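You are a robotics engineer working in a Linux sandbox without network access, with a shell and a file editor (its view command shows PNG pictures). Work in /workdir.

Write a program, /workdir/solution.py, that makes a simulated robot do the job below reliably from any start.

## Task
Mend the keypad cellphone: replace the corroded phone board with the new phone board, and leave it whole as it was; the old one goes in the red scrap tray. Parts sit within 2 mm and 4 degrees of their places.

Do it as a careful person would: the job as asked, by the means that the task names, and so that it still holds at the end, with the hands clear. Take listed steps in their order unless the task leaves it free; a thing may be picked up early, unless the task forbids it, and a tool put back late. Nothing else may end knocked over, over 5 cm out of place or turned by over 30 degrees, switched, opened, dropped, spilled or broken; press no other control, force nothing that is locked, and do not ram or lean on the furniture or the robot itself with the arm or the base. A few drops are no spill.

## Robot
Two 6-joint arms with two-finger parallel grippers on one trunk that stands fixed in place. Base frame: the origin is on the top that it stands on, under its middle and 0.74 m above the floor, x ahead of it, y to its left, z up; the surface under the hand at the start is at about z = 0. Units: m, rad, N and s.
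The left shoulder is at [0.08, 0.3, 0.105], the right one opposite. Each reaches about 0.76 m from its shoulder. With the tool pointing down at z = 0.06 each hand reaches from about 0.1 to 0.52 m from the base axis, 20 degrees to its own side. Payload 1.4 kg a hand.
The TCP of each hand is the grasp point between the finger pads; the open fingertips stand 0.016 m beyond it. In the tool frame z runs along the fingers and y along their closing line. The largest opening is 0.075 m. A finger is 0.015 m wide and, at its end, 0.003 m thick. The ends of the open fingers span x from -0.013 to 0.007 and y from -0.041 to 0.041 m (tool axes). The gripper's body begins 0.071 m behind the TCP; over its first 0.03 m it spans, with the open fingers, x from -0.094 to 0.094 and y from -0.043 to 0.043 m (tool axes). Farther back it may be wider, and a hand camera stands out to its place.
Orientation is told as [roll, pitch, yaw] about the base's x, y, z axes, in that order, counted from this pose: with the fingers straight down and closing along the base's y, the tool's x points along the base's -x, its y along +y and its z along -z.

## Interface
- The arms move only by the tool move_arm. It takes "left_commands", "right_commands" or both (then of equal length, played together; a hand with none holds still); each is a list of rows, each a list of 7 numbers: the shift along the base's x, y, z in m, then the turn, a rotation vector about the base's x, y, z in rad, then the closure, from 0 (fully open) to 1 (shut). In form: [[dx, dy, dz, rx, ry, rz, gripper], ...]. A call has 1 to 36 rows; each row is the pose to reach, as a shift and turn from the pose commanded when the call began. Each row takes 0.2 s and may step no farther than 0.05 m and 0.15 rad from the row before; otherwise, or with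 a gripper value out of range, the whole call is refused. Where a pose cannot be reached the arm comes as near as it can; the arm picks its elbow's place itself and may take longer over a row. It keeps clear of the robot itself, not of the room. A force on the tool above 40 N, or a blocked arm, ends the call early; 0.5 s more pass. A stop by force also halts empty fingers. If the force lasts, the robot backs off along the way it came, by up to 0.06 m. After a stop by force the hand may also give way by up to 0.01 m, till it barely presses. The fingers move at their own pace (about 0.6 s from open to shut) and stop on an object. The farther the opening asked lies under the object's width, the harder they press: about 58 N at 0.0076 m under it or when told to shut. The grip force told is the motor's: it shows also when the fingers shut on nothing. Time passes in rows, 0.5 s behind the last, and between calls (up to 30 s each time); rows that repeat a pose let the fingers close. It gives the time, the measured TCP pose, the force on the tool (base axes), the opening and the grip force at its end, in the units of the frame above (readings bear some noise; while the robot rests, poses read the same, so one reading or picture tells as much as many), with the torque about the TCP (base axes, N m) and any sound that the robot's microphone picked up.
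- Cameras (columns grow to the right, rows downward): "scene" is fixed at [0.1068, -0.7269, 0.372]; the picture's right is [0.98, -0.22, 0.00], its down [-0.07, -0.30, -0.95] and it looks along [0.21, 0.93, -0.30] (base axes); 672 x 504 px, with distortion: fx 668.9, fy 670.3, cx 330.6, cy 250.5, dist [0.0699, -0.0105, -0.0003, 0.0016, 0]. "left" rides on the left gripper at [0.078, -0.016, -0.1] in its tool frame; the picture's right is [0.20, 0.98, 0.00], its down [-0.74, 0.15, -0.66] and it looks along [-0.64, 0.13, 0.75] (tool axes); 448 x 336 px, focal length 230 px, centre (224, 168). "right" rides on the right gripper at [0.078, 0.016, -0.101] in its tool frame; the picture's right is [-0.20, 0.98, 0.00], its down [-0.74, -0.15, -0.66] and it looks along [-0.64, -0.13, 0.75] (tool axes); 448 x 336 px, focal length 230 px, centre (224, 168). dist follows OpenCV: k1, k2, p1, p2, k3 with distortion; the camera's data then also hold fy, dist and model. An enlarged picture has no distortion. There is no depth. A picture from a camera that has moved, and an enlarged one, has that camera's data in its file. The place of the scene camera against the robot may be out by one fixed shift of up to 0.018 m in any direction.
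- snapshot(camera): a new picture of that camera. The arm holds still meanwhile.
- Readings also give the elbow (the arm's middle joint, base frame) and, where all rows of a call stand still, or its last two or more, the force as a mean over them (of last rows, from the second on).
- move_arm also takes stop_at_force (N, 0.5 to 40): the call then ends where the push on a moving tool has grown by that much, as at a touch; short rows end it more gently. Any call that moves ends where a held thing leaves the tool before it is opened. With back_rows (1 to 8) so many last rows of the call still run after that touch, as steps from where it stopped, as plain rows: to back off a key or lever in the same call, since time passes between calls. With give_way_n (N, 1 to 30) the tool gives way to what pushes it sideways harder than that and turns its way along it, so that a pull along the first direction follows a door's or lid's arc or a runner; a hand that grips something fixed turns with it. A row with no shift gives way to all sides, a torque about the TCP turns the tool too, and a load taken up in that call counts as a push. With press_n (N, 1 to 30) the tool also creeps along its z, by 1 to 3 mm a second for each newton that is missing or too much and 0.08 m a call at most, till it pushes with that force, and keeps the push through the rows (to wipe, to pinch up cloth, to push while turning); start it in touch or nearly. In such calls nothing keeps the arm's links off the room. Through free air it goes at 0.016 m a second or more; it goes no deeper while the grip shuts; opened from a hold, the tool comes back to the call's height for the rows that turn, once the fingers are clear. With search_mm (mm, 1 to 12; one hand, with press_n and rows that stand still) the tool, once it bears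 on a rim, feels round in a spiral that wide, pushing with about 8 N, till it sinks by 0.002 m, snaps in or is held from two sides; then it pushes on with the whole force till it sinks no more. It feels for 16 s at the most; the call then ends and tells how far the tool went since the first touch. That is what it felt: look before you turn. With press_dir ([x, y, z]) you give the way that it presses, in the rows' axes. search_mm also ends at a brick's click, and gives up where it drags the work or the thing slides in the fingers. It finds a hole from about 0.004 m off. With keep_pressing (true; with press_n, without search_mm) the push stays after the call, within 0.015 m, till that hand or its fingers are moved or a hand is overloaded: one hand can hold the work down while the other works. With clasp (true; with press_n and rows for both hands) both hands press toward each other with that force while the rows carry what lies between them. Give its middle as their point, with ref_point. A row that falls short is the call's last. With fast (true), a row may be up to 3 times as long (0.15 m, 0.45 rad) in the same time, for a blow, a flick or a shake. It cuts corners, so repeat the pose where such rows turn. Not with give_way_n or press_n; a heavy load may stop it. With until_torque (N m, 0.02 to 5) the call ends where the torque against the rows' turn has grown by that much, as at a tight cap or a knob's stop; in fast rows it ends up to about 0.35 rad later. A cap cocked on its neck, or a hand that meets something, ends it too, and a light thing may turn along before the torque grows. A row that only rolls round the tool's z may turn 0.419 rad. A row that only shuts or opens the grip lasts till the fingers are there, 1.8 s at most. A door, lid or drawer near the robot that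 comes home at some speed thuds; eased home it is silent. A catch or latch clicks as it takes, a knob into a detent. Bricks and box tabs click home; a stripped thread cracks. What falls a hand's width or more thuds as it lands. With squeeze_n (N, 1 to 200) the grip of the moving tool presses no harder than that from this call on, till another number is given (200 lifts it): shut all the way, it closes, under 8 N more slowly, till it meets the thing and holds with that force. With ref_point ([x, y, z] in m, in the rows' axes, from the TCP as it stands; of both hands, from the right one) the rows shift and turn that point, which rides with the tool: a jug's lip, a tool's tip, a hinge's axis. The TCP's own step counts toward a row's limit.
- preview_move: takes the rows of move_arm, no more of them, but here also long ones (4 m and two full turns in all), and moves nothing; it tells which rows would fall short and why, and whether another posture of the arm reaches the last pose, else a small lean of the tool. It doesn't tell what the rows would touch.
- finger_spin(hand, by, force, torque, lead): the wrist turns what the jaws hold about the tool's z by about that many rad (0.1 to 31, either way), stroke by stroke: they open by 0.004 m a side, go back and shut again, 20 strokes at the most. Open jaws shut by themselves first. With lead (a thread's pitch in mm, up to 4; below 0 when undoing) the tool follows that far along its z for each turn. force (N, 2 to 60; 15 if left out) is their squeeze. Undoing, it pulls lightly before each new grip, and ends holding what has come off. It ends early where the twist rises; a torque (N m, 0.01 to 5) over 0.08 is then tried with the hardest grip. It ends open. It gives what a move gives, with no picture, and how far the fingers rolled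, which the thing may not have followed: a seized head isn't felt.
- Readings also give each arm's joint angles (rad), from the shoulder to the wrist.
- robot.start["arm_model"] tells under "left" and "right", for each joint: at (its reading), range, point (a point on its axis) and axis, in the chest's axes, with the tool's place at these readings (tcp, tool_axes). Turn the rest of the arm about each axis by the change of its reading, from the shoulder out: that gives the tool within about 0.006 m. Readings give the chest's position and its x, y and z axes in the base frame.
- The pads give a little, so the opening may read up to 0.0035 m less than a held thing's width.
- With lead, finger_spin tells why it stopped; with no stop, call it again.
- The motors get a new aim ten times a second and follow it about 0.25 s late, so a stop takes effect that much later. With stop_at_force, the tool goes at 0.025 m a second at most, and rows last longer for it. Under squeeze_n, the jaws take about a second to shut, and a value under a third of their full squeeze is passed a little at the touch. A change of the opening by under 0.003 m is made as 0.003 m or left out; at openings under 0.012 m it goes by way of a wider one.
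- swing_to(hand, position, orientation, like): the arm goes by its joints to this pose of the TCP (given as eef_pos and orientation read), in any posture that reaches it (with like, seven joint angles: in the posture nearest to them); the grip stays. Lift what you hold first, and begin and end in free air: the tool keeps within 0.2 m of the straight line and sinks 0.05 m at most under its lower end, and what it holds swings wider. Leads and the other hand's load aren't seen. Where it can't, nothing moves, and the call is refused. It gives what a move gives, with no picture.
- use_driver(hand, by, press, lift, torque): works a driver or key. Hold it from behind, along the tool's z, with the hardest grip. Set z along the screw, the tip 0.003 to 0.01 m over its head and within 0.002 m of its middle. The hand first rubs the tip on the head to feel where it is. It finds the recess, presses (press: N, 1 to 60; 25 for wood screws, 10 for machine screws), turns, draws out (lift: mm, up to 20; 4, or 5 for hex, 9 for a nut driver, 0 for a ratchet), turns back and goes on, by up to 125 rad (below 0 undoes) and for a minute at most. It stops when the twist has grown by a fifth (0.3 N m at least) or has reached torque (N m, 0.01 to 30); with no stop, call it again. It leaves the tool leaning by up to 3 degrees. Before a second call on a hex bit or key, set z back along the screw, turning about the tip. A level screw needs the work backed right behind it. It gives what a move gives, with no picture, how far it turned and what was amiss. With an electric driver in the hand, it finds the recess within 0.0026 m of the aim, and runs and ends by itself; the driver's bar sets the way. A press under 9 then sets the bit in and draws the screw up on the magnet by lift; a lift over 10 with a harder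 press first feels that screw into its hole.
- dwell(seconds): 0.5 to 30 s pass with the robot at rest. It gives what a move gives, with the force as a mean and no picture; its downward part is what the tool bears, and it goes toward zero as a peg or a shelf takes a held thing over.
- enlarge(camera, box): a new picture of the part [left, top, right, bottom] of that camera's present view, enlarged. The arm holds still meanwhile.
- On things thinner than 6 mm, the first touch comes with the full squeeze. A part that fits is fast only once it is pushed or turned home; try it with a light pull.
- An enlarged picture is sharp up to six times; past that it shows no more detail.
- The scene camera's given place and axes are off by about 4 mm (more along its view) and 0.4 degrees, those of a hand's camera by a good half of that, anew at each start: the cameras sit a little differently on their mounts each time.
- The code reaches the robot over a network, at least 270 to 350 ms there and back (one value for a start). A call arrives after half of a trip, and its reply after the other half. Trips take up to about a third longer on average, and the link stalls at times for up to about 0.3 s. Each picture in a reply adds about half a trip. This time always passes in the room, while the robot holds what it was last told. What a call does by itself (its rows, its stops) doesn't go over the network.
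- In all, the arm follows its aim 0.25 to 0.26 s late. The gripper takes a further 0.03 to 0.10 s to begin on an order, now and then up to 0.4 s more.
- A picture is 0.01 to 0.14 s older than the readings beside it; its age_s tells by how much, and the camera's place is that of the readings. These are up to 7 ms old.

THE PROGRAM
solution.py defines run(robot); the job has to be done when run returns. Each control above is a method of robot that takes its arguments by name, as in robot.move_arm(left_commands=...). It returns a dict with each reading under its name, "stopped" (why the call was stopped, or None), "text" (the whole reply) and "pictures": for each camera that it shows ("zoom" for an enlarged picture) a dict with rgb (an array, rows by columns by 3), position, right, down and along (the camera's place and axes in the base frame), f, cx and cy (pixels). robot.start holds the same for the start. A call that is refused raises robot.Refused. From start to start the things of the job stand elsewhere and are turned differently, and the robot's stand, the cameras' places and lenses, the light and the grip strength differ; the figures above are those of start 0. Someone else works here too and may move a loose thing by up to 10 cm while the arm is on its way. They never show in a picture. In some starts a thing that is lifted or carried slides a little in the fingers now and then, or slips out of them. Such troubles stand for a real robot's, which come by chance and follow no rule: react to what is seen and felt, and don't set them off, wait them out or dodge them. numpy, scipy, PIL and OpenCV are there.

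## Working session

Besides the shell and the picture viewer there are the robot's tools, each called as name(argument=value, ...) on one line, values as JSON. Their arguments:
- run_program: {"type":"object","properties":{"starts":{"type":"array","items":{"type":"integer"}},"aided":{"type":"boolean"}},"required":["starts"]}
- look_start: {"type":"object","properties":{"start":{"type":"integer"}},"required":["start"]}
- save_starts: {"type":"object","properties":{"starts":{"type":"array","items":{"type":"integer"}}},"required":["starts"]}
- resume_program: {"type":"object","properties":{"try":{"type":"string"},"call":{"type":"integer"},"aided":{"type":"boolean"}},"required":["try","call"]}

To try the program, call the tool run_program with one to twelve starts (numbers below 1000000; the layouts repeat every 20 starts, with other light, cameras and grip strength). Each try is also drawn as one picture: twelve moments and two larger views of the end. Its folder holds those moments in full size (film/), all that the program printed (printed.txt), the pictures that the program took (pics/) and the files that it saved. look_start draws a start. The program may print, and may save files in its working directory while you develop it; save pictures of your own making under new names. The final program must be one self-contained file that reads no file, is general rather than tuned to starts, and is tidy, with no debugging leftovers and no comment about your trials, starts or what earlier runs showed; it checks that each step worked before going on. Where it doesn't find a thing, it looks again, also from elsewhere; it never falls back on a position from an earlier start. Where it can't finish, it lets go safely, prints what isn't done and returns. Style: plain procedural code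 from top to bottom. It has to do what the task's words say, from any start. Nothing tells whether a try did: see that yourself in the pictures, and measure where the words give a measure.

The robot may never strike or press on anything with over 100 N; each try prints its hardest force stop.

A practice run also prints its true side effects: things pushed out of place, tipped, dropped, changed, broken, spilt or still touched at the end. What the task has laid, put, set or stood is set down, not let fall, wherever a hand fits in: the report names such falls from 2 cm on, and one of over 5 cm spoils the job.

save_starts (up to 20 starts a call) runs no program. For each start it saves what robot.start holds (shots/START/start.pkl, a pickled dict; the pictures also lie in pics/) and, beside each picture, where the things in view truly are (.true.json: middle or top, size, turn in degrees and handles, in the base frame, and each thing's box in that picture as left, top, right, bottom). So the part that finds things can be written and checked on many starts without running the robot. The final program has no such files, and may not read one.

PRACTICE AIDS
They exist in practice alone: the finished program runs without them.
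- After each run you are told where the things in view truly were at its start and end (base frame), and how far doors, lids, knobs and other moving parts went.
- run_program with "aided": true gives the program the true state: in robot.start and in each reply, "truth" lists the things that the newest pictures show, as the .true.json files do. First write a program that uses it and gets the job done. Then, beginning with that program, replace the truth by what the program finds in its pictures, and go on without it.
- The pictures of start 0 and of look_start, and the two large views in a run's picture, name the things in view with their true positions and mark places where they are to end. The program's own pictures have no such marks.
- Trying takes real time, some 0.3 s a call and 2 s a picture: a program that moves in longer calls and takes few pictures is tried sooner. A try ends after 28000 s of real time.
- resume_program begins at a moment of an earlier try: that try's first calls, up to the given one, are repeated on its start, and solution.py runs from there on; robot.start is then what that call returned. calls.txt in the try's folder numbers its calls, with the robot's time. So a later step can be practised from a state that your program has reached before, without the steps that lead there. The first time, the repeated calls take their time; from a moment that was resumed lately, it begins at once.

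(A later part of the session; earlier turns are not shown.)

View /workdir/pics/a.png

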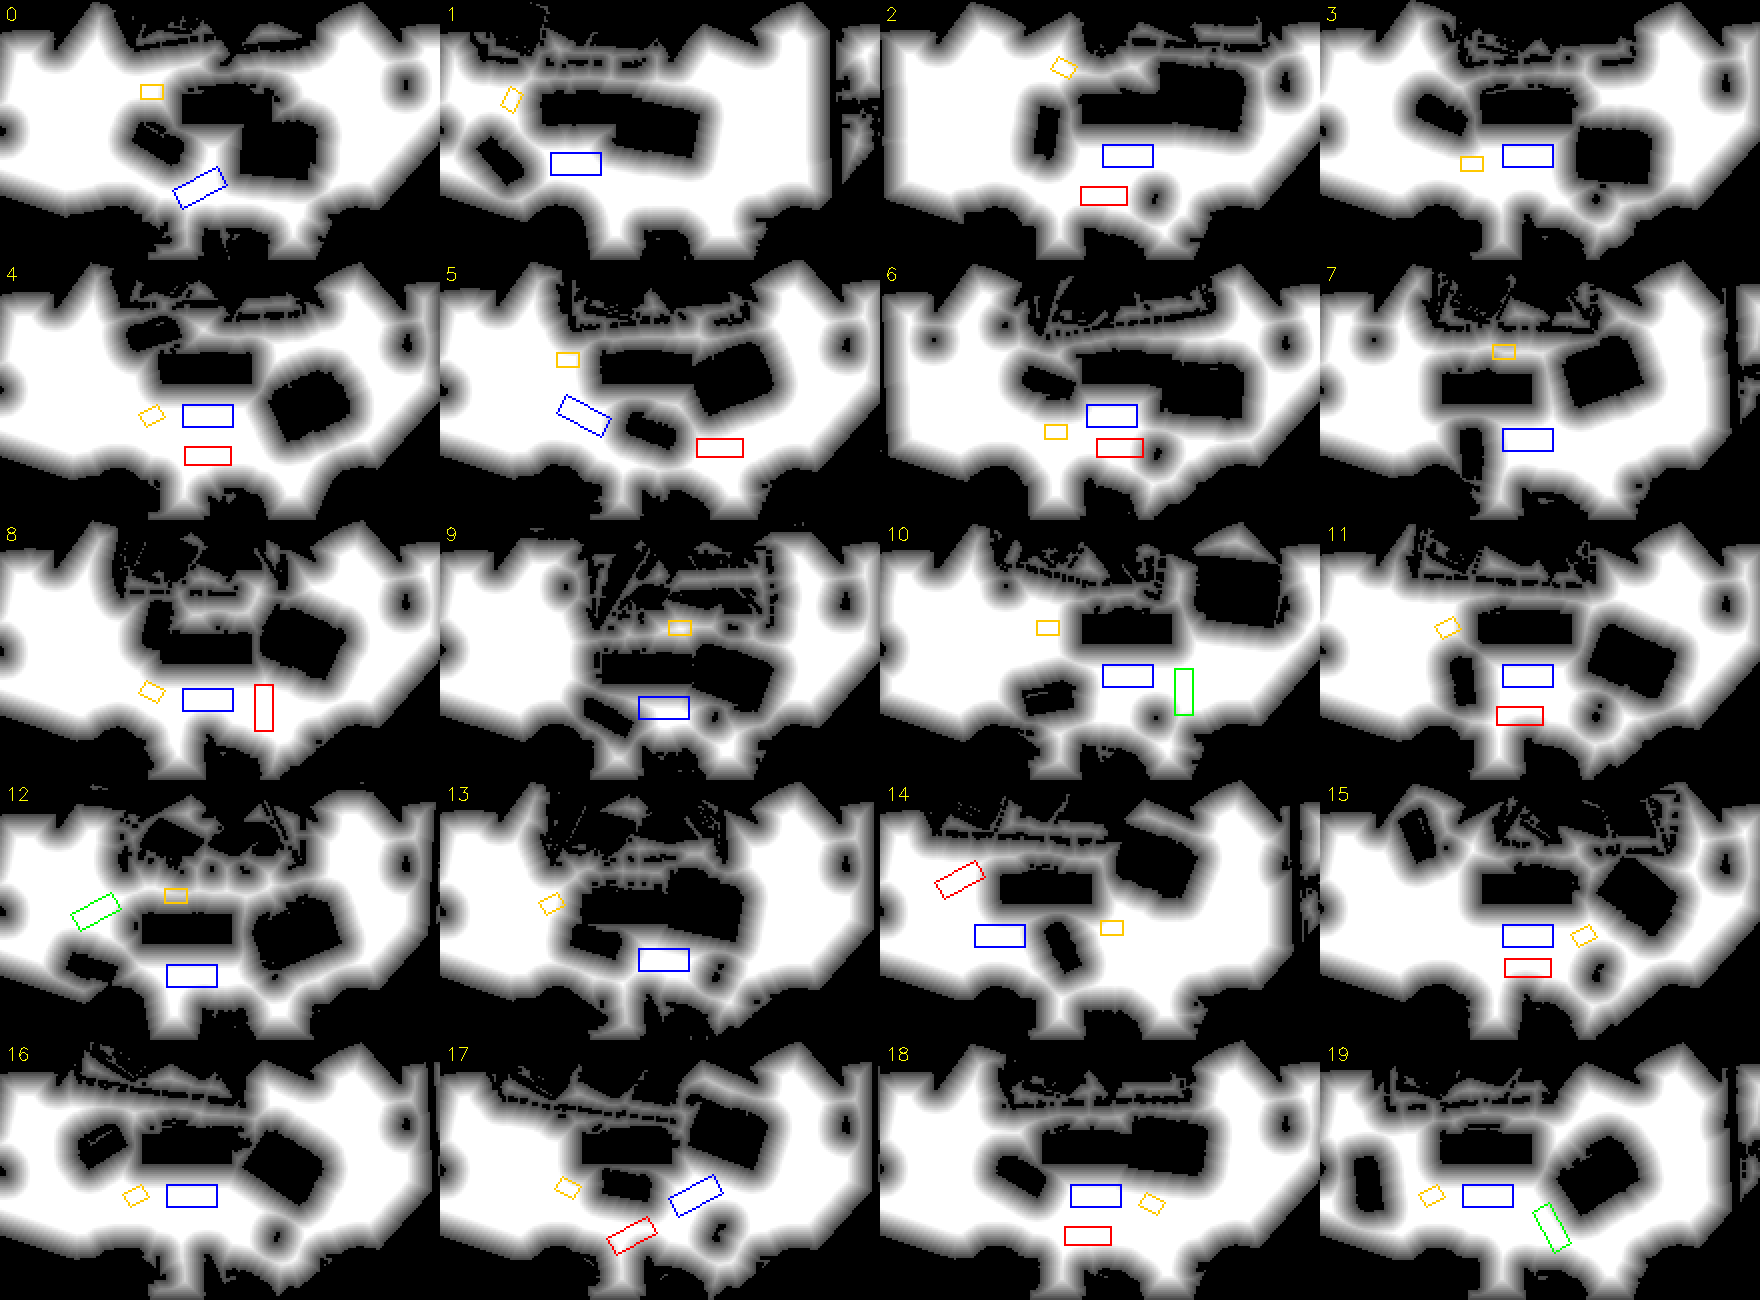

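```bash
cd /workdir && ls -la src dev runs | head -100 && cat src/a_geometry.py src/b_things.py
```

```text
dev:
total 26968
drwxr-xr-x 2 agent agent     4096 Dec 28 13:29 .
drwxr-xr-x 9 agent agent     4096 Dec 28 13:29 ..
-rw-r--r-- 1 agent agent     2310 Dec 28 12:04 ba.py
-rw-r--r-- 1 agent agent 10973977 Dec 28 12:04 ba1.pkl
-rw-r--r-- 1 agent agent    14987 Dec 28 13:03 ba2.pkl
-rw-r--r-- 1 agent agent     2237 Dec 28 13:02 ba2.py
-rw-r--r-- 1 agent agent 16353062 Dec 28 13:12 ba3.pkl
-rw-r--r-- 1 agent agent     1650 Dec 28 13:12 ba3.py
-rw-r--r-- 1 agent agent    23012 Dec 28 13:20 ba4.pkl
-rw-r--r-- 1 agent agent     3067 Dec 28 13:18 ba4.py
-rw-r--r-- 1 agent agent      243 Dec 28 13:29 build.sh
-rw-r--r-- 1 agent agent      863 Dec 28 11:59 e1.py
-rw-r--r-- 1 agent agent     2679 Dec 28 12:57 e10.py
-rw-r--r-- 1 agent agent      827 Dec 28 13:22 e11.py
-rw-r--r-- 1 agent agent      946 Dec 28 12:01 e2.py
-rw-r--r-- 1 agent agent     1641 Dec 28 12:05 e3.py
-rw-r--r-- 1 agent agent      578 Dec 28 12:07 e4.py
-rw-r--r-- 1 agent agent     2534 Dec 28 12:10 e5.py
-rw-r--r-- 1 agent agent      618 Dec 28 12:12 e6.py
-rw-r--r-- 1 agent agent      725 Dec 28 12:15 e7.py
-rw-r--r-- 1 agent agent     6501 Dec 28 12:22 e8.py
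-rw-r--r-- 1 agent agent     8239 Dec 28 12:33 e9.py
-rw-r--r-- 1 agent agent      294 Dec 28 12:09 finger.pkl
-rw-r--r-- 1 agent agent     5293 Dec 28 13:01 fit0.py
-rw-r--r-- 1 agent agent     1143 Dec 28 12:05 kin0.py
-rw-r--r-- 1 agent agent     2686 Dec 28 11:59 lib0.py
-rw-r--r-- 1 agent agent      658 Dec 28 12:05 lib1.py
-rw-r--r-- 1 agent agent     3284 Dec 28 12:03 models0.py
-rw-r--r-- 1 agent agent     3946 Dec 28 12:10 models1.py
-rw-r--r-- 1 agent agent     4712 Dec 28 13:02 models2.py
-rw-r--r-- 1 agent agent     3679 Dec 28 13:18 models3.py
-rw-r--r-- 1 agent agent      645 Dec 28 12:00 mont.py
-rw-r--r-- 1 agent agent     8038 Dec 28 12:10 motion1.py
-rw-r--r-- 1 agent agent     3045 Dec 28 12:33 motion2.py
-rw-r--r-- 1 agent agent      440 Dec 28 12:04 side.pkl
-rw-r--r-- 1 agent agent     1440 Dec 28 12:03 t1.py
-rw-r--r-- 1 agent agent      600 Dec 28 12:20 t10.py
-rw-r--r-- 1 agent agent      833 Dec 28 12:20 t11.py
-rw-r--r-- 1 agent agent      418 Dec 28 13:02 t12.py
-rw-r--r-- 1 agent agent     1973 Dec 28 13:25 t13.py
-rw-r--r-- 1 agent agent      698 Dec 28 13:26 t14.py
-rw-r--r-- 1 agent agent     2389 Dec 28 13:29 t15.py
-rw-r--r-- 1 agent agent     1537 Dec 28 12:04 t2.py
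-rw-r--r-- 1 agent agent     1506 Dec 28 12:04 t3.py
-rw-r--r-- 1 agent agent      665 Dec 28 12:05 t4.py
-rw-r--r-- 1 agent agent     1328 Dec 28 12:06 t5.py
-rw-r--r-- 1 agent agent      893 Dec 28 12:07 t6.py
-rw-r--r-- 1 agent agent     3654 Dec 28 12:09 t7.py
-rw-r--r-- 1 agent agent      877 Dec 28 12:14 t8.py
-rw-r--r-- 1 agent agent      760 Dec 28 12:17 t9.py
-rw-r--r-- 1 agent agent     4642 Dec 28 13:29 tail.py
-rw-r--r-- 1 agent agent     1328 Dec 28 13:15 top.py
-rw-r--r-- 1 agent agent     2333 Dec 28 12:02 util.py
-rw-r--r-- 1 agent agent     1862 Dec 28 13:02 views.py
-rw-r--r-- 1 agent agent     4313 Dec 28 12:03 views1.pkl

runs:
total 156
drwxr-xr-x 39 agent agent 4096 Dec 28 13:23 .
drwxr-xr-x  9 agent agent 4096 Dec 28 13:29 ..
drwxr-xr-x  3 agent agent 4096 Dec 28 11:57 002_start1
drwxr-xr-x  4 agent agent 4096 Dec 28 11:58 003_start15
drwxr-xr-x  4 agent agent 4096 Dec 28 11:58 004_start15
drwxr-xr-x  4 agent agent 4096 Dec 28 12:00 005_start0
drwxr-xr-x  4 agent agent 4096 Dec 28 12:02 006_start4
drwxr-xr-x  4 agent agent 4096 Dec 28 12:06 007_start0
drwxr-xr-x  4 agent agent 4096 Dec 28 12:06 007_start4
drwxr-xr-x  4 agent agent 4096 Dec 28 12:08 008_start11
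drwxr-xr-x  4 agent agent 4096 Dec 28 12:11 009_start18
drwxr-xr-x  4 agent agent 4096 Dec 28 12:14 010_start1
drwxr-xr-x  4 agent agent 4096 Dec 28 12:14 010_start18
drwxr-xr-x  4 agent agent 4096 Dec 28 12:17 011_start1
drwxr-xr-x  4 agent agent 4096 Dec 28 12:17 011_start18
drwxr-xr-x  4 agent agent 4096 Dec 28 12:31 012_start18
drwxr-xr-x  4 agent agent 4096 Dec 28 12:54 013_start15
drwxr-xr-x  4 agent agent 4096 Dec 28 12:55 013_start4
drwxr-xr-x  4 agent agent 4096 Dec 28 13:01 014_start4
drwxr-xr-x  4 agent agent 4096 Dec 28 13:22 015_start0
drwxr-xr-x  4 agent agent 4096 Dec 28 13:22 015_start1
drwxr-xr-x  4 agent agent 4096 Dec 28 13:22 015_start2
drwxr-xr-x  4 agent agent 4096 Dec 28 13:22 015_start3
drwxr-xr-x  4 agent agent 4096 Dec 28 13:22 015_start4
drwxr-xr-x  4 agent agent 4096 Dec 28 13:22 015_start5
drwxr-xr-x  4 agent agent 4096 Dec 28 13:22 015_start6
drwxr-xr-x  4 agent agent 4096 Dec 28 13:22 015_start7
drwxr-xr-x  4 agent agent 4096 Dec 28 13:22 015_start8
drwxr-xr-x  4 agent agent 4096 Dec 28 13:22 015_start9
drwxr-xr-x  4 agent agent 4096 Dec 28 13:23 016_start10
drwxr-xr-x  4 agent agent 4096 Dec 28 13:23 016_start11
drwxr-xr-x  4 agent agent 4096 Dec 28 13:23 016_start12
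drwxr-xr-x  4 agent agent 4096 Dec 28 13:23 016_start13
drwxr-xr-x  4 agent agent 4096 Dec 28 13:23 016_start14
drwxr-xr-x  4 agent agent 4096 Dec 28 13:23 016_start15
drwxr-xr-x  4 agent agent 4096 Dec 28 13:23 016_start16
drwxr-xr-x  4 agent agent 4096 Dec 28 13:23 016_start17
drwxr-xr-x  4 agent agent 4096 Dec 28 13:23 016_start18
drwxr-xr-x  4 agent agent 4096 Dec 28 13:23 016_start19

"""Replace the corroded board of a keypad cellphone that is clamped in a vise.

Cover and battery are laid aside, the old board is set into the scrap tray, and the new board,
the battery and the cover are put in. Things are found by their colour and measured by fitting
their edges in the pictures of the hand cameras.
Poses are 4 x 4 matrices in metres; the drawings of the things are in millimetres.
"""
import itertools

import cv2
import numpy as np
from scipy.spatial import ConvexHull
from scipy.spatial.transform import Rotation

MM = 0.001
DOWN = np.diag([-1.0, 1.0, -1.0])


class Setback(Exception):
    """A step did not work out."""


# ---------------------------------------------------------------- poses

def frame(rotation=np.eye(3), position=(0, 0, 0)):
    pose = np.eye(4)
    pose[:3, :3], pose[:3, 3] = rotation, position
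    return pose


def turn(vector):
    return cv2.Rodrigues(np.array(vector, float))[0]


def flat(x, y, z=0.0, yaw=0.0):
    return frame(turn([0, 0, yaw]), (x, y, z))


def raised(pose, height):
    return flat(0, 0, height) @ pose


def at_height(pose, z):
    return raised(pose, z - pose[2, 3])


def yaw_of(pose):
    return np.arctan2(pose[1, 0], pose[0, 0])


def flattened(pose, z):
    return flat(pose[0, 3], pose[1, 3], z, yaw_of(pose))


def inverse(pose):
    return frame(pose[:3, :3].T, -pose[:3, :3].T @ pose[:3, 3])


def apply(pose, points):
    return np.asarray(points) @ pose[:3, :3].T + pose[:3, 3]


def twist(vector):
    return frame(turn(vector[3:]), vector[:3])


def gap(goal, pose):
    """Shift and rotation vector that lead from pose to goal."""
    return np.r_[goal[:3, 3] - pose[:3, 3], Rotation.from_matrix(goal[:3, :3] @ pose[:3, :3].T).as_rotvec()]


def offset(pose, place):
    """Shift and rotation vector of pose in the axes of place."""
    return gap(inverse(place) @ pose, np.eye(4))


# ---------------------------------------------------------------- drawings of the things

def rectangle(x0, x1, y0, y1, radius=0):
    if not radius:
        return np.array([(x1, y0), (x1, y1), (x0, y1), (x0, y0)], float)
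    centres = rectangle(x0 + radius, x1 - radius, y0 + radius, y1 - radius)
    angles = (np.arange(-1, 3)[:, None] + np.linspace(0, 1, 4)) * np.pi / 2
    return (centres[:, None] + radius * np.stack([np.cos(angles), np.sin(angles)], -1)).reshape(-1, 2)


def box(x, y, radius=0):
    return rectangle(-x, x, -y, y, radius)


def circle(x, y, radius):
    angles = np.arange(16) * np.pi / 8
    return np.c_[np.cos(angles), np.sin(angles)] * radius / np.cos(np.pi / 16) + (x, y)


def outline(polygon, z, shade=0, facing=0, step=2.0):
    """Points on a level edge, as rows of position, direction, shade and facing.

    shade is 1 where the inside is the brighter side and -1 where it is the darker one. With facing
    1 or -1 a point counts only when its outer side faces the camera or faces away from it.
    """
    rows = []
    for a, b in zip(polygon, np.roll(polygon, -1, 0)):
        length = np.linalg.norm(b - a)
        count = max(1, int(length / step))
        for share in (np.arange(count) + 0.5) / count:
            rows.append([*(a + share * (b - a)) * MM, z * MM, *(b - a) / length, 0, shade, facing])
    return np.array(rows)


def silhouette(polygon, low, high, shade=0, step=2.0):
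    return np.vstack([outline(polygon, high, shade, -1, step), outline(polygon, low, shade, 1, step)])


def prism(polygon, low, high):
    """The planes that bound an upright convex solid."""
    corners = np.array([(x, y, z) for x, y in polygon for z in (low, high)]) * MM
    return np.unique(ConvexHull(corners).equations.round(7), axis=0)


def walls(outer, inner, high):
    """The four walls between two rectangles."""
    return [prism(np.vstack([outer[[k - 1, k]], inner[[k - 1, k]]]), 0, high) for k in range(4)]


def drawing(edges, solids):
    return dict(edges=np.vstack(edges), solids=solids)


def moved(model, pose):
    edges = model['edges'].copy()
    edges[:, :3], edges[:, 3:6] = apply(pose, edges[:, :3]), edges[:, 3:6] @ pose[:3, :3].T
    return drawing([edges], [solid @ inverse(pose) for solid in model['solids']])


def draw_housing():
    """The vise's jaws and the phone's empty front half; x runs from the lens end to the socket end."""
    jaws, shell = box(76, 14.85), box(62, 26.9, 8)
    jaw_edges = silhouette(jaws, 6.8, 17.9, -1, 1.2)
    corner_key = np.array([(45.35, 23.55), (58.15, 10.75), (58.15, 18.15), (52.75, 23.55)])
    return drawing([jaw_edges[np.abs(jaw_edges[:, 0]) > 0.063], silhouette(shell, 13.8, 20.7, -1),
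                    outline(box(58.15, 23.55, 4.2), 22, -1), outline(corner_key, 22, 1, step=1.5),
                    outline(rectangle(-52, -11.9, -17.15, 17.15), 18, 1),
                    outline(rectangle(-6, 54.15, -19.15, 19.15, 3), 18, 1)],
                   [prism(jaws, 0, 17.9), prism(shell, 13.8, 17.5)])


def draw_cover():
    shell = box(62.15, 26.85, 8)
    slots = [outline(box(0.66, 5.5) + (3 * k - 41.25, -8.4), 13.3, -1, step=3.5) for k in range(5)]
    return drawing([silhouette(shell, 0, 13.3), outline(circle(-42, 9.05, 5.5), 13.75, 1),
                    outline(circle(-42, 9.05, 3.67), 13.75, -1), *slots], [prism(shell, 0, 13.3)])


def draw_battery():
    body = box(26.35, 17.05)
    label = outline(rectangle(-19.4, 26.35, -17.05, 17.05), 7.8, 1, step=1.0)
    return drawing([silhouette(body, 0, 7.8, step=1.2), label[label[:, 4] < -0.5]], [prism(body, 0, 7.8)])


def draw_board():
    card = np.array([(52, -22.25), (57, -17.3), (57, 10.75), (45.5, 22.25),
                     (-52, 22.25), (-57, 17.3), (-57, -17.3), (-52, -22.25)])
    speaker = rectangle(-51, -20.9, -19, 19, 3)
    holder, bay = rectangle(-15.25, 43.4, -19.7, 19.7), rectangle(-13.2, 40.75, -17.3, 17.3)
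    contacts = [outline(box(1.7, 1.34) + (-14.9, y), 8.55, 1, step=1.2) for y in (-5, 0, 5)]
    return drawing([silhouette(card, 0.6, 1.6), silhouette(speaker, 1.6, 12.45), silhouette(holder, 1.6, 8.2),
                    outline(bay, 8.2, 1, 1), outline(bay, 6.2, 1, -1), outline(circle(-42, 8.93, 3.96), 13.25, 1),
                    outline(circle(-42, 8.93, 2.45), 13.25, -1), *contacts],
                   [prism(card, 0, 1.6), prism(speaker, 0, 12.45), *walls(holder, bay, 8.1)])


def draw_tray():
    rim = box(85, 55, 6)
    return drawing([silhouette(rim, 0, 25, step=3.0)], [prism(rim, 0, 3), *walls(box(83, 53), box(82, 52), 24.5)])


def draw_fingers(opening):
    """The fingers' outlines as the hand camera sees them, and the corners of the gripper's pieces (tool axes)."""
    ridge = np.array([(5.8, 25.9, -54.9), (5.8, 7.8, -11.8), (5.7, 2.8, 16.1),
                      (4.7, 0.2, 15.9), (-8.9, -0.35, 11.7), (-61, 3.2, -47.3)])
    waist = [(5.8, 7.8, -11.8), (-29, 7.8, -11.8), (-29, 1, -11.8), (5.8, 1, -11.8)]
    root = [(5.8, 28, -57), (5.8, 3, -70), (5.8, 28, -70), (-80, 4, -70), (-80, 28, -70)]
    rows, pieces = [], [np.array(list(itertools.product((-90, 8), (-60, 60), (-100, -66)))) * MM]
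    for side in (-1, 1):
        shift, mirror = np.array([0, opening / MM / 2, 0]), np.array([1, side, 1])
        points = (ridge + shift) * mirror * MM
        for a, b, count in zip(points, points[1:], (14, 12, 3, 6, 16)):
            direction = side * (b - a) / np.linalg.norm(b - a)
            rows += [[*(a + k * (b - a)), *direction, -1, 0] for k in np.linspace(0.2, 0.8, count)]
        pieces += [(np.vstack([waist, rest]) + shift) * mirror * MM for rest in (ridge[2:5], root)]
    return drawing([rows], []), pieces


def make_part(name, model, colour, pattern, size, seat, hold, width, squeeze, rim, **extra):
    """seat is the part's place in the phone and rim the height of the edge that it has to clear there.

    hold is where the tool grips it, as x and z; the second grip is the same one turned half round.
    """
    grip = flat(hold[0] * MM, 0, hold[1] * MM)
    return dict(name=name, model=model, colour=colour, pattern=pattern, size=size, top=size[2] * MM / 2,
                seat=flat(seat[0] * MM, 0, seat[1] * MM), width=width * MM, squeeze=squeeze, rim=rim * MM,
                holds=[grip @ frame(DOWN), grip @ flat(0, 0, 0, np.pi) @ frame(DOWN)], pose=None, **extra)


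def make_things():
    """A pattern paints where the thing shows its colour (1) and where it does not (-1); size is in halves across."""
    board = dict(model=draw_board(), colour='dark', size=(57, 22, 13), seat=(0, 18), hold=(-34, 23), width=38,
                 squeeze=30, rim=4.5, pattern=[(box(65, 30), -1), (box(57, 22), 1), (rectangle(-11, 39, -15, 15), -1)])
    return dict(
        phone=dict(name='phone', colour='blue', size=(112, 33, 35), top=0.025, pose=None,
                   pattern=[(box(84, 35), -1), (box(76, 15), 1), (box(62, 27), 1)]),
        tray=dict(name='scrap tray', model=draw_tray(), colour='red', size=(85, 55, 25), top=0.015, pose=None,
                  pattern=[(box(97, 67), -1), (box(85, 55), 1)]),
        old=make_part('corroded board', **board, seated=True, corroded=True),
        new=make_part('new board', **board, seated=False, corroded=False),
        battery=make_part('battery', draw_battery(), 'red', [(box(34, 25), -1), (rectangle(-26, -19, -17, 17), 1)],
                          size=(26, 17, 8), seat=(14, 24.1), hold=(-8, 19.5), width=34, squeeze=20, rim=2.4, seated=True),
        cover=make_part('cover', draw_cover(), 'blue', [(box(70, 35), -1), (box(62, 27), 1)],
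                        size=(62, 27, 14), seat=(0, 21), hold=(-15, 19.5), width=54, squeeze=60, rim=2.0, seated=True))
```

```bash
cd /workdir && cat src/c_vision.py src/d_motion.py
```

```text
# ---------------------------------------------------------------- measuring things in a picture

def prepared(picture):
    """The picture with what the measurements need; clear marks the pixels that nothing known covers."""
    smooth = cv2.GaussianBlur(picture['rgb'].astype(np.float32) + 25, (0, 0), 0.8)
    coarse = np.log(cv2.GaussianBlur(smooth, (0, 0), 1.3)).mean(2)
    slope = cv2.merge([cv2.Sobel(coarse, cv2.CV_32F, 1, 0) / 8, cv2.Sobel(coarse, cv2.CV_32F, 0, 1) / 8])
    return dict(picture, smooth=smooth, slope=slope, clear=np.pad(np.ones(np.subtract(coarse.shape, 8), np.uint8), 4))


def project(picture, points):
    return points[..., :2] / points[..., 2:] * picture['f'] + [picture['cx'] - 0.5, picture['cy'] - 0.5]


def sample(image, pixels, mode=cv2.INTER_LINEAR):
    pixels = pixels.astype(np.float32)
    return cv2.remap(image, pixels[..., 0], pixels[..., 1], mode, borderMode=cv2.BORDER_REPLICATE)


def hidden(points, eye, solids, margin):
    """Which of the points lie behind one of the convex solids, as seen from the eye."""
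    behind = np.zeros(len(points), bool)
    for solid in solids:
        a = solid[:, :3] @ points.T + solid[:, 3:] - margin
        b = solid[:, :3] @ eye[:, None] + solid[:, 3:] - margin
        crossing = a / np.where(a == b, 1e-12, a - b)
        entry = np.where((a > 0) & (b <= 0), crossing, 0).max(0)
        leaving = np.where((a <= 0) & (b > 0), crossing, 1).min(0)
        behind |= (entry < leaving) & ~((a > 0) & (b > 0)).any(0)
    return behind


def screened(picture, points):
    """The picture without what lies behind the convex body round the points (in camera axes)."""
    clear = picture['clear'].copy()
    border = cv2.convexHull(project(picture, points[points[:, 2] > 0.01]).round().astype(np.int32))
    cv2.fillConvexPoly(clear, border, 0)
    cv2.polylines(clear, [border], True, 0, round(0.02 * picture['f']))
    return dict(picture, clear=clear)


def in_view(picture, points):
    pixels = project(picture, points).round().astype(int)
    columns, rows = np.moveaxis(np.clip(pixels, 0, np.subtract(picture['clear'].shape[::-1], 1)), -1, 0)
    return (picture['clear'][rows, columns] > 0) & (points[..., 2] > 0.02)


def visible_edges(picture, model, pose):
    edges, eye = model['edges'], inverse(pose)[:3, 3]
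    towards = np.cross(eye - edges[:, :3], edges[:, 3:6])[:, 2]
    edges = edges[edges[:, 7] * towards >= 0]
    edges = edges[~hidden(edges[:, :3], eye, model['solids'], -0.0003)]
    return edges[in_view(picture, apply(pose, edges[:, :3]))]


def edge_pixels(picture, edges, pose):
    """Where the edge points fall in the picture, and their normals there."""
    pixels = project(picture, apply(pose, edges[:, :3]))
    along = project(picture, apply(pose, edges[:, :3] + 1e-4 * edges[:, 3:6])) - pixels
    return pixels, np.c_[along[:, 1], -along[:, 0]] / np.linalg.norm(along, axis=1, keepdims=True)


def edge_candidates(picture, pixels, normals, shades, reach):
    """Distances and strengths of the picture's edges along each normal."""
    steps = np.arange(-reach - 1.5, reach + 1.6, 0.5)
    line = pixels[:, None] + steps[:, None] * normals[:, None]
    aside = 1.2 * normals[:, None, ::-1] * [1, -1]
    profile = sum(sample(picture['smooth'], line + k * aside, cv2.INTER_CUBIC) for k in (-1, 0, 1))
    change = profile[:, 2:] - profile[:, :-2]
    size = np.linalg.norm(change, axis=2)
    contrast = np.linalg.norm(change / profile[:, 1:-1], axis=2)[:, 1:-1] / np.sqrt(3)
    before, middle, after = size[:, :-2], size[:, 1:-1], size[:, 2:]
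    peak = (middle >= before) & (middle > after) & (contrast > 0.025)
    peak &= shades[:, None] * change[:, 1:-1].sum(2) >= 0
    place = steps[2:-2] + 0.25 * (before - after) / np.minimum(before - 2 * middle + after, -1e-9)
    return np.where(peak, place, 0), np.where(peak, np.minimum(contrast / 0.15, 1), 0)


def refine(picture, model, pose, expected, spread):
    """Pull the model's edges onto the picture's. Poses are in camera axes, spread is that of expected."""
    stiffness = np.diag(np.array(spread) ** -2.0)
    for reach in (6, 3, 2):
        edges = visible_edges(picture, model, pose)
        if len(edges) < 25:
            return dict(pose=pose, share=0.0, count=0, score=-np.inf)
        pixels, normals = edge_pixels(picture, edges, pose)
        places, strengths = edge_candidates(picture, pixels, normals, edges[:, 6], reach)
        for k in range(5):
            width = max(0.6 * reach * 0.7 ** k, 0.6)
            points = apply(pose, edges[:, :3])
            misses = places - ((project(picture, points) - pixels) * normals).sum(1, keepdims=True)
            weights = strengths * np.exp(-0.5 * (misses / width) ** 2)
            miss, weight = misses[np.arange(len(edges)), weights.argmax(1)], weights.max(1)
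            pull = np.c_[normals, -(normals * points[:, :2]).sum(1) / points[:, 2]] * picture['f'] / points[:, 2:]
            pull = pull @ pose[:3, :3]
            jacobian = np.c_[pull, np.cross(edges[:, :3], pull)]
            weighted = jacobian.T * weight / (2 * width) ** 2
            away = offset(pose, expected)
            pose = pose @ twist(np.linalg.solve(weighted @ jacobian + stiffness, weighted @ miss - stiffness @ away))
    hits = (np.abs(miss) < 1) & (weight > 0.05)
    score = np.sqrt(weight).sum() - 0.3 * len(edges) - 2 * away @ stiffness @ away
    return dict(pose=pose, share=hits.mean(), count=hits.sum(), score=score)


def slide(picture, edges, pose, radius):
    """The pose shifted across the picture to where its edges agree best with it, and how well they do."""
    pixels, normals = edge_pixels(picture, edges, pose)
    line = np.arange(-(radius // 2), radius // 2 + 1) * 2
    shifts = np.stack(np.meshgrid(line, line), -1).reshape(-1, 2)
    slope = (sample(picture['slope'], pixels + shifts[:, None], cv2.INTER_NEAREST) * normals).sum(2)
    scores = np.clip(np.where(edges[:, 6] == 0, np.abs(slope), slope * edges[:, 6]), 0, 0.06).mean(1)
    right, down = shifts[scores.argmax()] / picture['f']
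    return scores.max(), frame(turn([-down, right, 0])) @ pose


def match(picture, model, expected, spread):
    """The best fit of the model near the expected pose (in camera axes), from many trial poses."""
    chance = np.random.RandomState(0)
    best = refine(picture, model, expected, expected, spread)
    for scale in (1.0, 0.4, 0.2):
        edges = visible_edges(picture, model, best['pose'])
        if len(edges) < 25:
            break
        edges = edges[::len(edges) // 200 + 1]
        radius = np.clip(2 * scale * max(spread[:2]) * picture['f'] / expected[2, 3], 4, 30)
        wobble = scale * np.array(spread) * [0, 0, 1, 1, 1, 1]
        trials = [slide(picture, edges, best['pose'] @ twist(wobble * chance.randn(6)), radius) for _ in range(30)]
        trials.sort(key=lambda trial: -trial[0])
        fits = [refine(picture, model, pose, expected, spread) for _, pose in trials[:3]]
        best = max([best] + fits, key=lambda fit: fit['score'])
    return best


def colours(picture):
    """Masks of the picture's colours, judged against the grey of the table."""
    red, green, blue = np.moveaxis(np.log(picture['smooth']), -1, 0)
    shades = np.stack([red - green, blue - green, (red + green + blue) / 3])
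    grey = (np.abs(shades[:2]).max(0) < 0.3) & (shades[2] >= np.percentile(shades[2], 45))
    table = np.median(shades[:, grey], axis=1) if grey.any() else np.array([0, 0, 5.0])
    redness, blueness, light = shades - table[:, None, None]
    masks = dict(red=redness > 0.35, blue=(blueness - redness > 0.15) & (blueness > 0.07))
    masks['dark'] = ((light < -0.35) | (redness + blueness < -0.2)) & ~masks['red'] & ~masks['blue']
    masks['tinted'] = np.hypot(redness, blueness) > 0.08
    masks['bare'] = ~masks['tinted'] & (np.abs(light) < 0.45) & (np.linalg.norm(picture['slope'], axis=2) < 0.015)
    return masks


def colour_peaks(picture, camera, thing, z):
    """The level poses at height z where the thing's pattern of colour fits best."""
    cell = 2.5
    line = np.arange(-130, 131) * cell * MM
    ground = np.stack([*np.meshgrid(line + camera[0, 3], line + camera[1, 3]), np.full((261, 261), z + thing['top'])], -1)
    points = apply(inverse(camera), ground)
    mask = colours(picture)[thing['colour']].astype(np.float32)
    evidence = np.where(in_view(picture, points), sample(mask, project(picture, points)), np.float32(0.35))
    yaws, scores = np.radians(np.arange(0, 360, 10)), []
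    for yaw in yaws:
        pattern = np.zeros((95, 95), np.float32)
        for polygon, value in thing['pattern']:
            corners = polygon @ turn([0, 0, yaw])[:2, :2].T / cell + 47
            cv2.fillConvexPoly(pattern, (16 * corners).round().astype(np.int32), value, shift=4)
        pattern = (pattern > 0) / (pattern > 0).sum() - (pattern < 0) / (pattern < 0).sum()
        scores.append(cv2.filter2D(evidence, -1, pattern))
    best, turns, peaks = np.max(scores, 0), np.argmax(scores, 0), []
    while len(peaks) < 3 and best.max() > 0.3:
        row, column = np.unravel_index(best.argmax(), best.shape)
        peaks.append(flat(*ground[row, column, :2], z, yaws[turns[row, column]]))
        cv2.circle(best, (int(column), int(row)), 20, 0, -1)
    return peaks


# ---------------------------------------------------------------- the arms

JOINTS = [0, 1, 3, 4, 5, 6]
FRICTION = np.array([0.006, 0.022, 0.016, 0.018, 0.017, 0.014])    # how far each joint trails its command
KICK = np.array([0.015, 0.034, 0.027, 0.033, 0.029, 0.019])        # the one-row pulse that just breaks it loose
JOINT_SETS = np.array(list(itertools.product((False, True), repeat=6)))[1:]


def make_arm(robot, name):
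    model, chest = robot.start['arm_model'][name], np.array(robot.start['chest position'])
    axes = np.array(model['axis'])[JOINTS]
    arm = dict(robot=robot, name=name, zero=np.array(model['at'])[JOINTS], limits=np.array(model['range'])[JOINTS],
               points=np.array(model['point'])[JOINTS] + chest, axes=axes / np.linalg.norm(axes, axis=1)[:, None],
               tool=frame(Rotation.from_matrix(np.array(model['tool_axes']).T).as_matrix(), model['tcp'] + chest),
               skew=np.zeros(4), levelled=False, kicks=np.array([KICK, KICK]), closure=0.0, part=None, clicks=0)
    take_reading(arm, robot.start)
    arm['command'], arm['aim'] = arm['read'], arm['joints']
    picture = prepared(robot.start['pictures'][name])
    camera = Rotation.from_matrix(np.column_stack([picture[k] for k in ('right', 'down', 'along')]))
    tool = inverse(frame(camera.as_matrix(), picture['position'])) @ arm['read']
    fingers = match(picture, draw_fingers(arm['opening'])[0], tool, [0.004] * 3 + [0.002] * 3)
    arm['mount'] = inverse(fingers['pose'] if fingers['share'] > 0.4 else tool)
    return arm


def forward(arm, joints):
    """The tool's pose and the arm's Jacobian."""
    pose, axes, points = np.eye(4), [], []
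    for axis, point, angle in zip(arm['axes'], arm['points'], joints - arm['zero']):
        axes.append(pose[:3, :3] @ axis)
        points.append(apply(pose, point))
        rotation = turn(axis * angle)
        pose = pose @ frame(rotation, point - rotation @ point)
    pose = pose @ arm['tool']
    return pose, np.vstack([np.cross(axes, pose[:3, 3] - points).T, np.transpose(axes)])


def bearing(arm, pose):
    x, y, _ = pose[:3, 3] - arm['points'][0]
    return np.arctan2(y, x)


def solve(arm, goal, joints=None):
    """The joint angles that come nearest to the goal (a pose as the arm reads it); position goes first."""
    low, high = arm['limits'][:, 0] + 0.035, arm['limits'][:, 1] - 0.035
    if joints is None:
        joints = np.array([bearing(arm, goal) * arm['axes'][0, 2], 0.4, 1.7, 1.04, 1.57, 0])
        pose, jacobian = forward(arm, joints)
        joints[5] = np.clip(gap(goal, pose)[3:] @ jacobian[3:, 5], low[5], high[5])
    weights = np.array([1, 1, 1, 0.03, 0.03, 0.03])
    for _ in range(40):
        pose, jacobian = forward(arm, joints)
        free = np.ones(6, bool)
        for _ in range(3):
            moving = jacobian * weights[:, None] * free
            step = np.linalg.solve(moving.T @ moving + 1e-7 * np.eye(6), moving.T @ (gap(goal, pose) * weights))
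            free &= ~(((joints >= high) & (step > 0)) | ((joints <= low) & (step < 0)))
        joints = np.clip(joints + step / max(1, np.abs(step).max() / 0.3), low, high)
        if np.abs(step).max() < 1e-5:
            break
    return joints


def skew_turn(arm, pose):
    return turn(turn([0, 0, bearing(arm, pose)]) @ arm['skew'][:3])


def tool_pose(arm, read=None):
    """Where the tool truly is: its reading, corrected by the tilt and height error last seen (the skew)."""
    read = arm['read'] if read is None else read
    return frame(skew_turn(arm, read) @ read[:3, :3], read[:3, 3] + [0, 0, arm['skew'][3]])


def as_read(arm, pose):
    return frame(skew_turn(arm, pose).T @ pose[:3, :3], pose[:3, 3] - [0, 0, arm['skew'][3]])


def reachable(arm, goal, spare=0.01):
    """Whether the tool can stand at the goal, clear of the trunk, with room to spare above it and in its roll."""
    goal = as_read(arm, raised(goal, spare))
    if np.hypot(*goal[:2, 3]) < 0.17 or not 0.09 < np.hypot(*(goal[:3, 3] - arm['points'][0])[:2]) < 0.55:
        return False
    joints = solve(arm, goal)
    miss = gap(goal, forward(arm, joints)[0])
    return (np.linalg.norm(miss[:3]) < 0.001 and np.linalg.norm(miss[3:]) < 0.1 - spare
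            and abs(joints[5]) < arm['limits'][5, 1] - 0.04 - 3 * spare)


def take_reading(arm, reply):
    name = arm['name']
    joints = np.array(reply[name + '_joint angles'])[JOINTS]
    pose, jacobian = forward(arm, joints)
    arm['joints'] = joints + np.linalg.pinv(jacobian[:3]) @ (reply[name + '_eef_pos'] - pose[:3, 3])
    arm['read'] = forward(arm, arm['joints'])[0]
    arm['opening'], arm['force'] = reply[name + '_grip_width'], np.array(reply[name + '_wrist_force'])
    arm['clicks'] += 'click' in reply['text'] and reply is not arm['robot'].start


def restart(arm):
    """Give the arm a known command again, just above where it stands."""
    pose = raised(arm['read'], 0.004)
    angles = Rotation.from_matrix(pose[:3, :3] @ DOWN).as_euler('xyz').round(4)
    position, like = pose[:3, 3].round(4), np.insert(arm['joints'], 2, 0)
    try:
        take_reading(arm, arm['robot'].swing_to(hand=arm['name'], position=position.tolist(),
                                                orientation=angles.tolist(), like=like.tolist()))
        arm['command'] = frame(Rotation.from_euler('xyz', angles).as_matrix() @ DOWN, position)
    except arm['robot'].Refused:
        arm['command'] = arm['read']
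    arm['aim'] = solve(arm, arm['command'], arm['joints'])


def play(arm, postures, **options):
    """Command one joint posture per row, with rows in between where a step would be too long."""
    path = [arm['aim']]
    for posture in np.clip(postures, arm['limits'][:, 0] + 0.005, arm['limits'][:, 1] - 0.005):
        step = gap(forward(arm, posture)[0], forward(arm, path[-1])[0])
        count = int(max(np.linalg.norm(step[:3]) / 0.044, np.linalg.norm(step[3:]) / 0.13)) + 1
        path += list(np.linspace(path[-1], posture, count + 1)[1:])
    for first in range(1, len(path), 16):
        piece, command = path[first:first + 16], arm['command']
        rows = np.array([[*gap(forward(arm, posture)[0], command), arm['closure']] for posture in piece]).round(4)
        reply = arm['robot'].move_arm(**{arm['name'] + '_commands': rows.tolist()}, **options)
        take_reading(arm, reply)
        arm['command'] = frame(turn(rows[-1, 3:6]) @ command[:3, :3], command[:3, 3] + rows[-1, :3])
        arm['aim'] = piece[-1]
        if reply['stopped']:
            restart(arm)
            raise Setback(f"the {arm['name']} arm was stopped ({reply['stopped']})")
        if arm['part'] and arm['opening'] < arm['part']['width'] - 0.01:
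            raise Setback(f"the {arm['part']['name']} slipped out of the fingers")


def travel(arm, *goals, step=0.03):
    """Move along straight lines that bend round the shoulder, each joint led by its friction."""
    joints, postures = arm['joints'], []
    for goal in goals:
        start, end = joints, solve(arm, as_read(arm, goal))
        a, b = forward(arm, start)[0][:3, 3], forward(arm, end)[0][:3, 3]
        least = min(0.2, *(np.linalg.norm((point - arm['points'][0])[:2]) for point in (a, b)))
        count = int(max(np.linalg.norm(b - a) / step, np.abs(end - start).max() / (4 * step))) + 1
        for k in range(1, count + 1):
            rough, point = start + (end - start) * k / count, a + (b - a) * k / count
            out = (point - arm['points'][0]) * [1, 1, 0]
            point = point + out * max(0, least / np.linalg.norm(out) - 1)
            posture = solve(arm, frame(forward(arm, rough)[0][:3, :3], point), rough)
            lead = FRICTION * np.clip((posture - joints) * count / 0.006, -1, 1)
            postures += [joints + 0.8 * lead] * (k == 1) + [posture + lead]
            joints = posture
    play(arm, postures + [joints + lead, joints + 0.3 * lead])


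def settle(arm, goal, tolerance=0.0005, tries=10, about=np.zeros(3), learn=True):
    """Work off the last millimetres, at a point given in tool axes, by pulses on a few joints at a time."""
    goal = as_read(arm, goal)
    rotation = forward(arm, solve(arm, goal))[0][:3, :3]
    goal = frame(rotation, apply(goal, about) - rotation @ about)
    weights = np.array([1, 1, 0.6, 0.025, 0.025, 0.05])
    for _ in range(tries):
        joints, lever = arm['joints'], arm['read'][:3, :3] @ about
        both = np.c_[forward(arm, joints)[1], gap(goal, arm['read'])]
        both[:3] += np.cross(both[3:].T, lever).T
        jacobian, error = both[:, :6] * weights[:, None], both[:, 6] * weights
        if np.linalg.norm(error * [1, 1, 1, 0.5, 0.5, 1]) < tolerance:
            return
        steps = np.array([np.linalg.pinv(jacobian * chosen) @ error * chosen for chosen in JOINT_SETS])
        left_over = ((error - steps @ jacobian.T) ** 2).sum(1)
        scatter = (JOINT_SETS * (0.0008 + 0.2 * np.abs(steps)) ** 2) @ (jacobian ** 2).sum(0)
        step = steps[np.argmin(left_over + scatter)]
        step *= min(1, 0.02 / np.abs(step).max())
        way, entry = np.sign(step), ((step > 0).astype(int), np.arange(6))
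        play(arm, [joints + way * arm['kicks'][entry] + 1.7 * step] + [joints + step / 2] * 2)
        if learn:
            gone = (arm['joints'] - joints) * way
            change = np.clip(0.8 * (0.85 * np.abs(step) - gone), -0.005, 0.005) + 0.0015 * (gone < 0.0007)
            arm['kicks'][entry] += np.abs(way) * change
            arm['kicks'] = np.clip(arm['kicks'], 0.3 * KICK, KICK + 0.025)


def lift(arm, z):
    """Rise straight up till the tool is at least that high."""
    if tool_pose(arm)[2, 3] < z - 0.005:
        travel(arm, at_height(tool_pose(arm), z), step=0.012)


def closure_for(opening):
    return float(np.clip(1 - opening / 0.075, 0, 1))


def take_picture(arm, points=None, margin=12):
    """A picture of the arm's camera, enlarged round the points if there are any."""
    if points is None:
        picture = arm['robot'].snapshot(camera=arm['name'])['pictures'][arm['name']]
    else:
        whole = arm['robot'].start['pictures'][arm['name']]
        size = np.array(whole['rgb'].shape[1::-1], float)
        pixels = np.clip(project(whole, apply(inverse(tool_pose(arm) @ arm['mount']), points)), 0, size)
        low, high = np.maximum(pixels.min(0) - margin, 0), np.minimum(pixels.max(0) + margin, size)
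        span = size * max(0.25, *((high - low) / size))
        corner = np.clip((low + high - span) / 2, 0, size - span)
        picture = arm['robot'].enlarge(camera=arm['name'], box=[*corner.tolist(), *(corner + span).tolist()])
        picture = picture['pictures']['zoom']
    picture = prepared(picture)
    for piece in draw_fingers(arm['opening'])[1]:
        picture = screened(picture, apply(inverse(arm['mount']), piece))
    return dict(picture, arm=arm, read=arm['read'])


def camera_of(picture):
    return tool_pose(picture['arm'], picture['read']) @ picture['arm']['mount']
```

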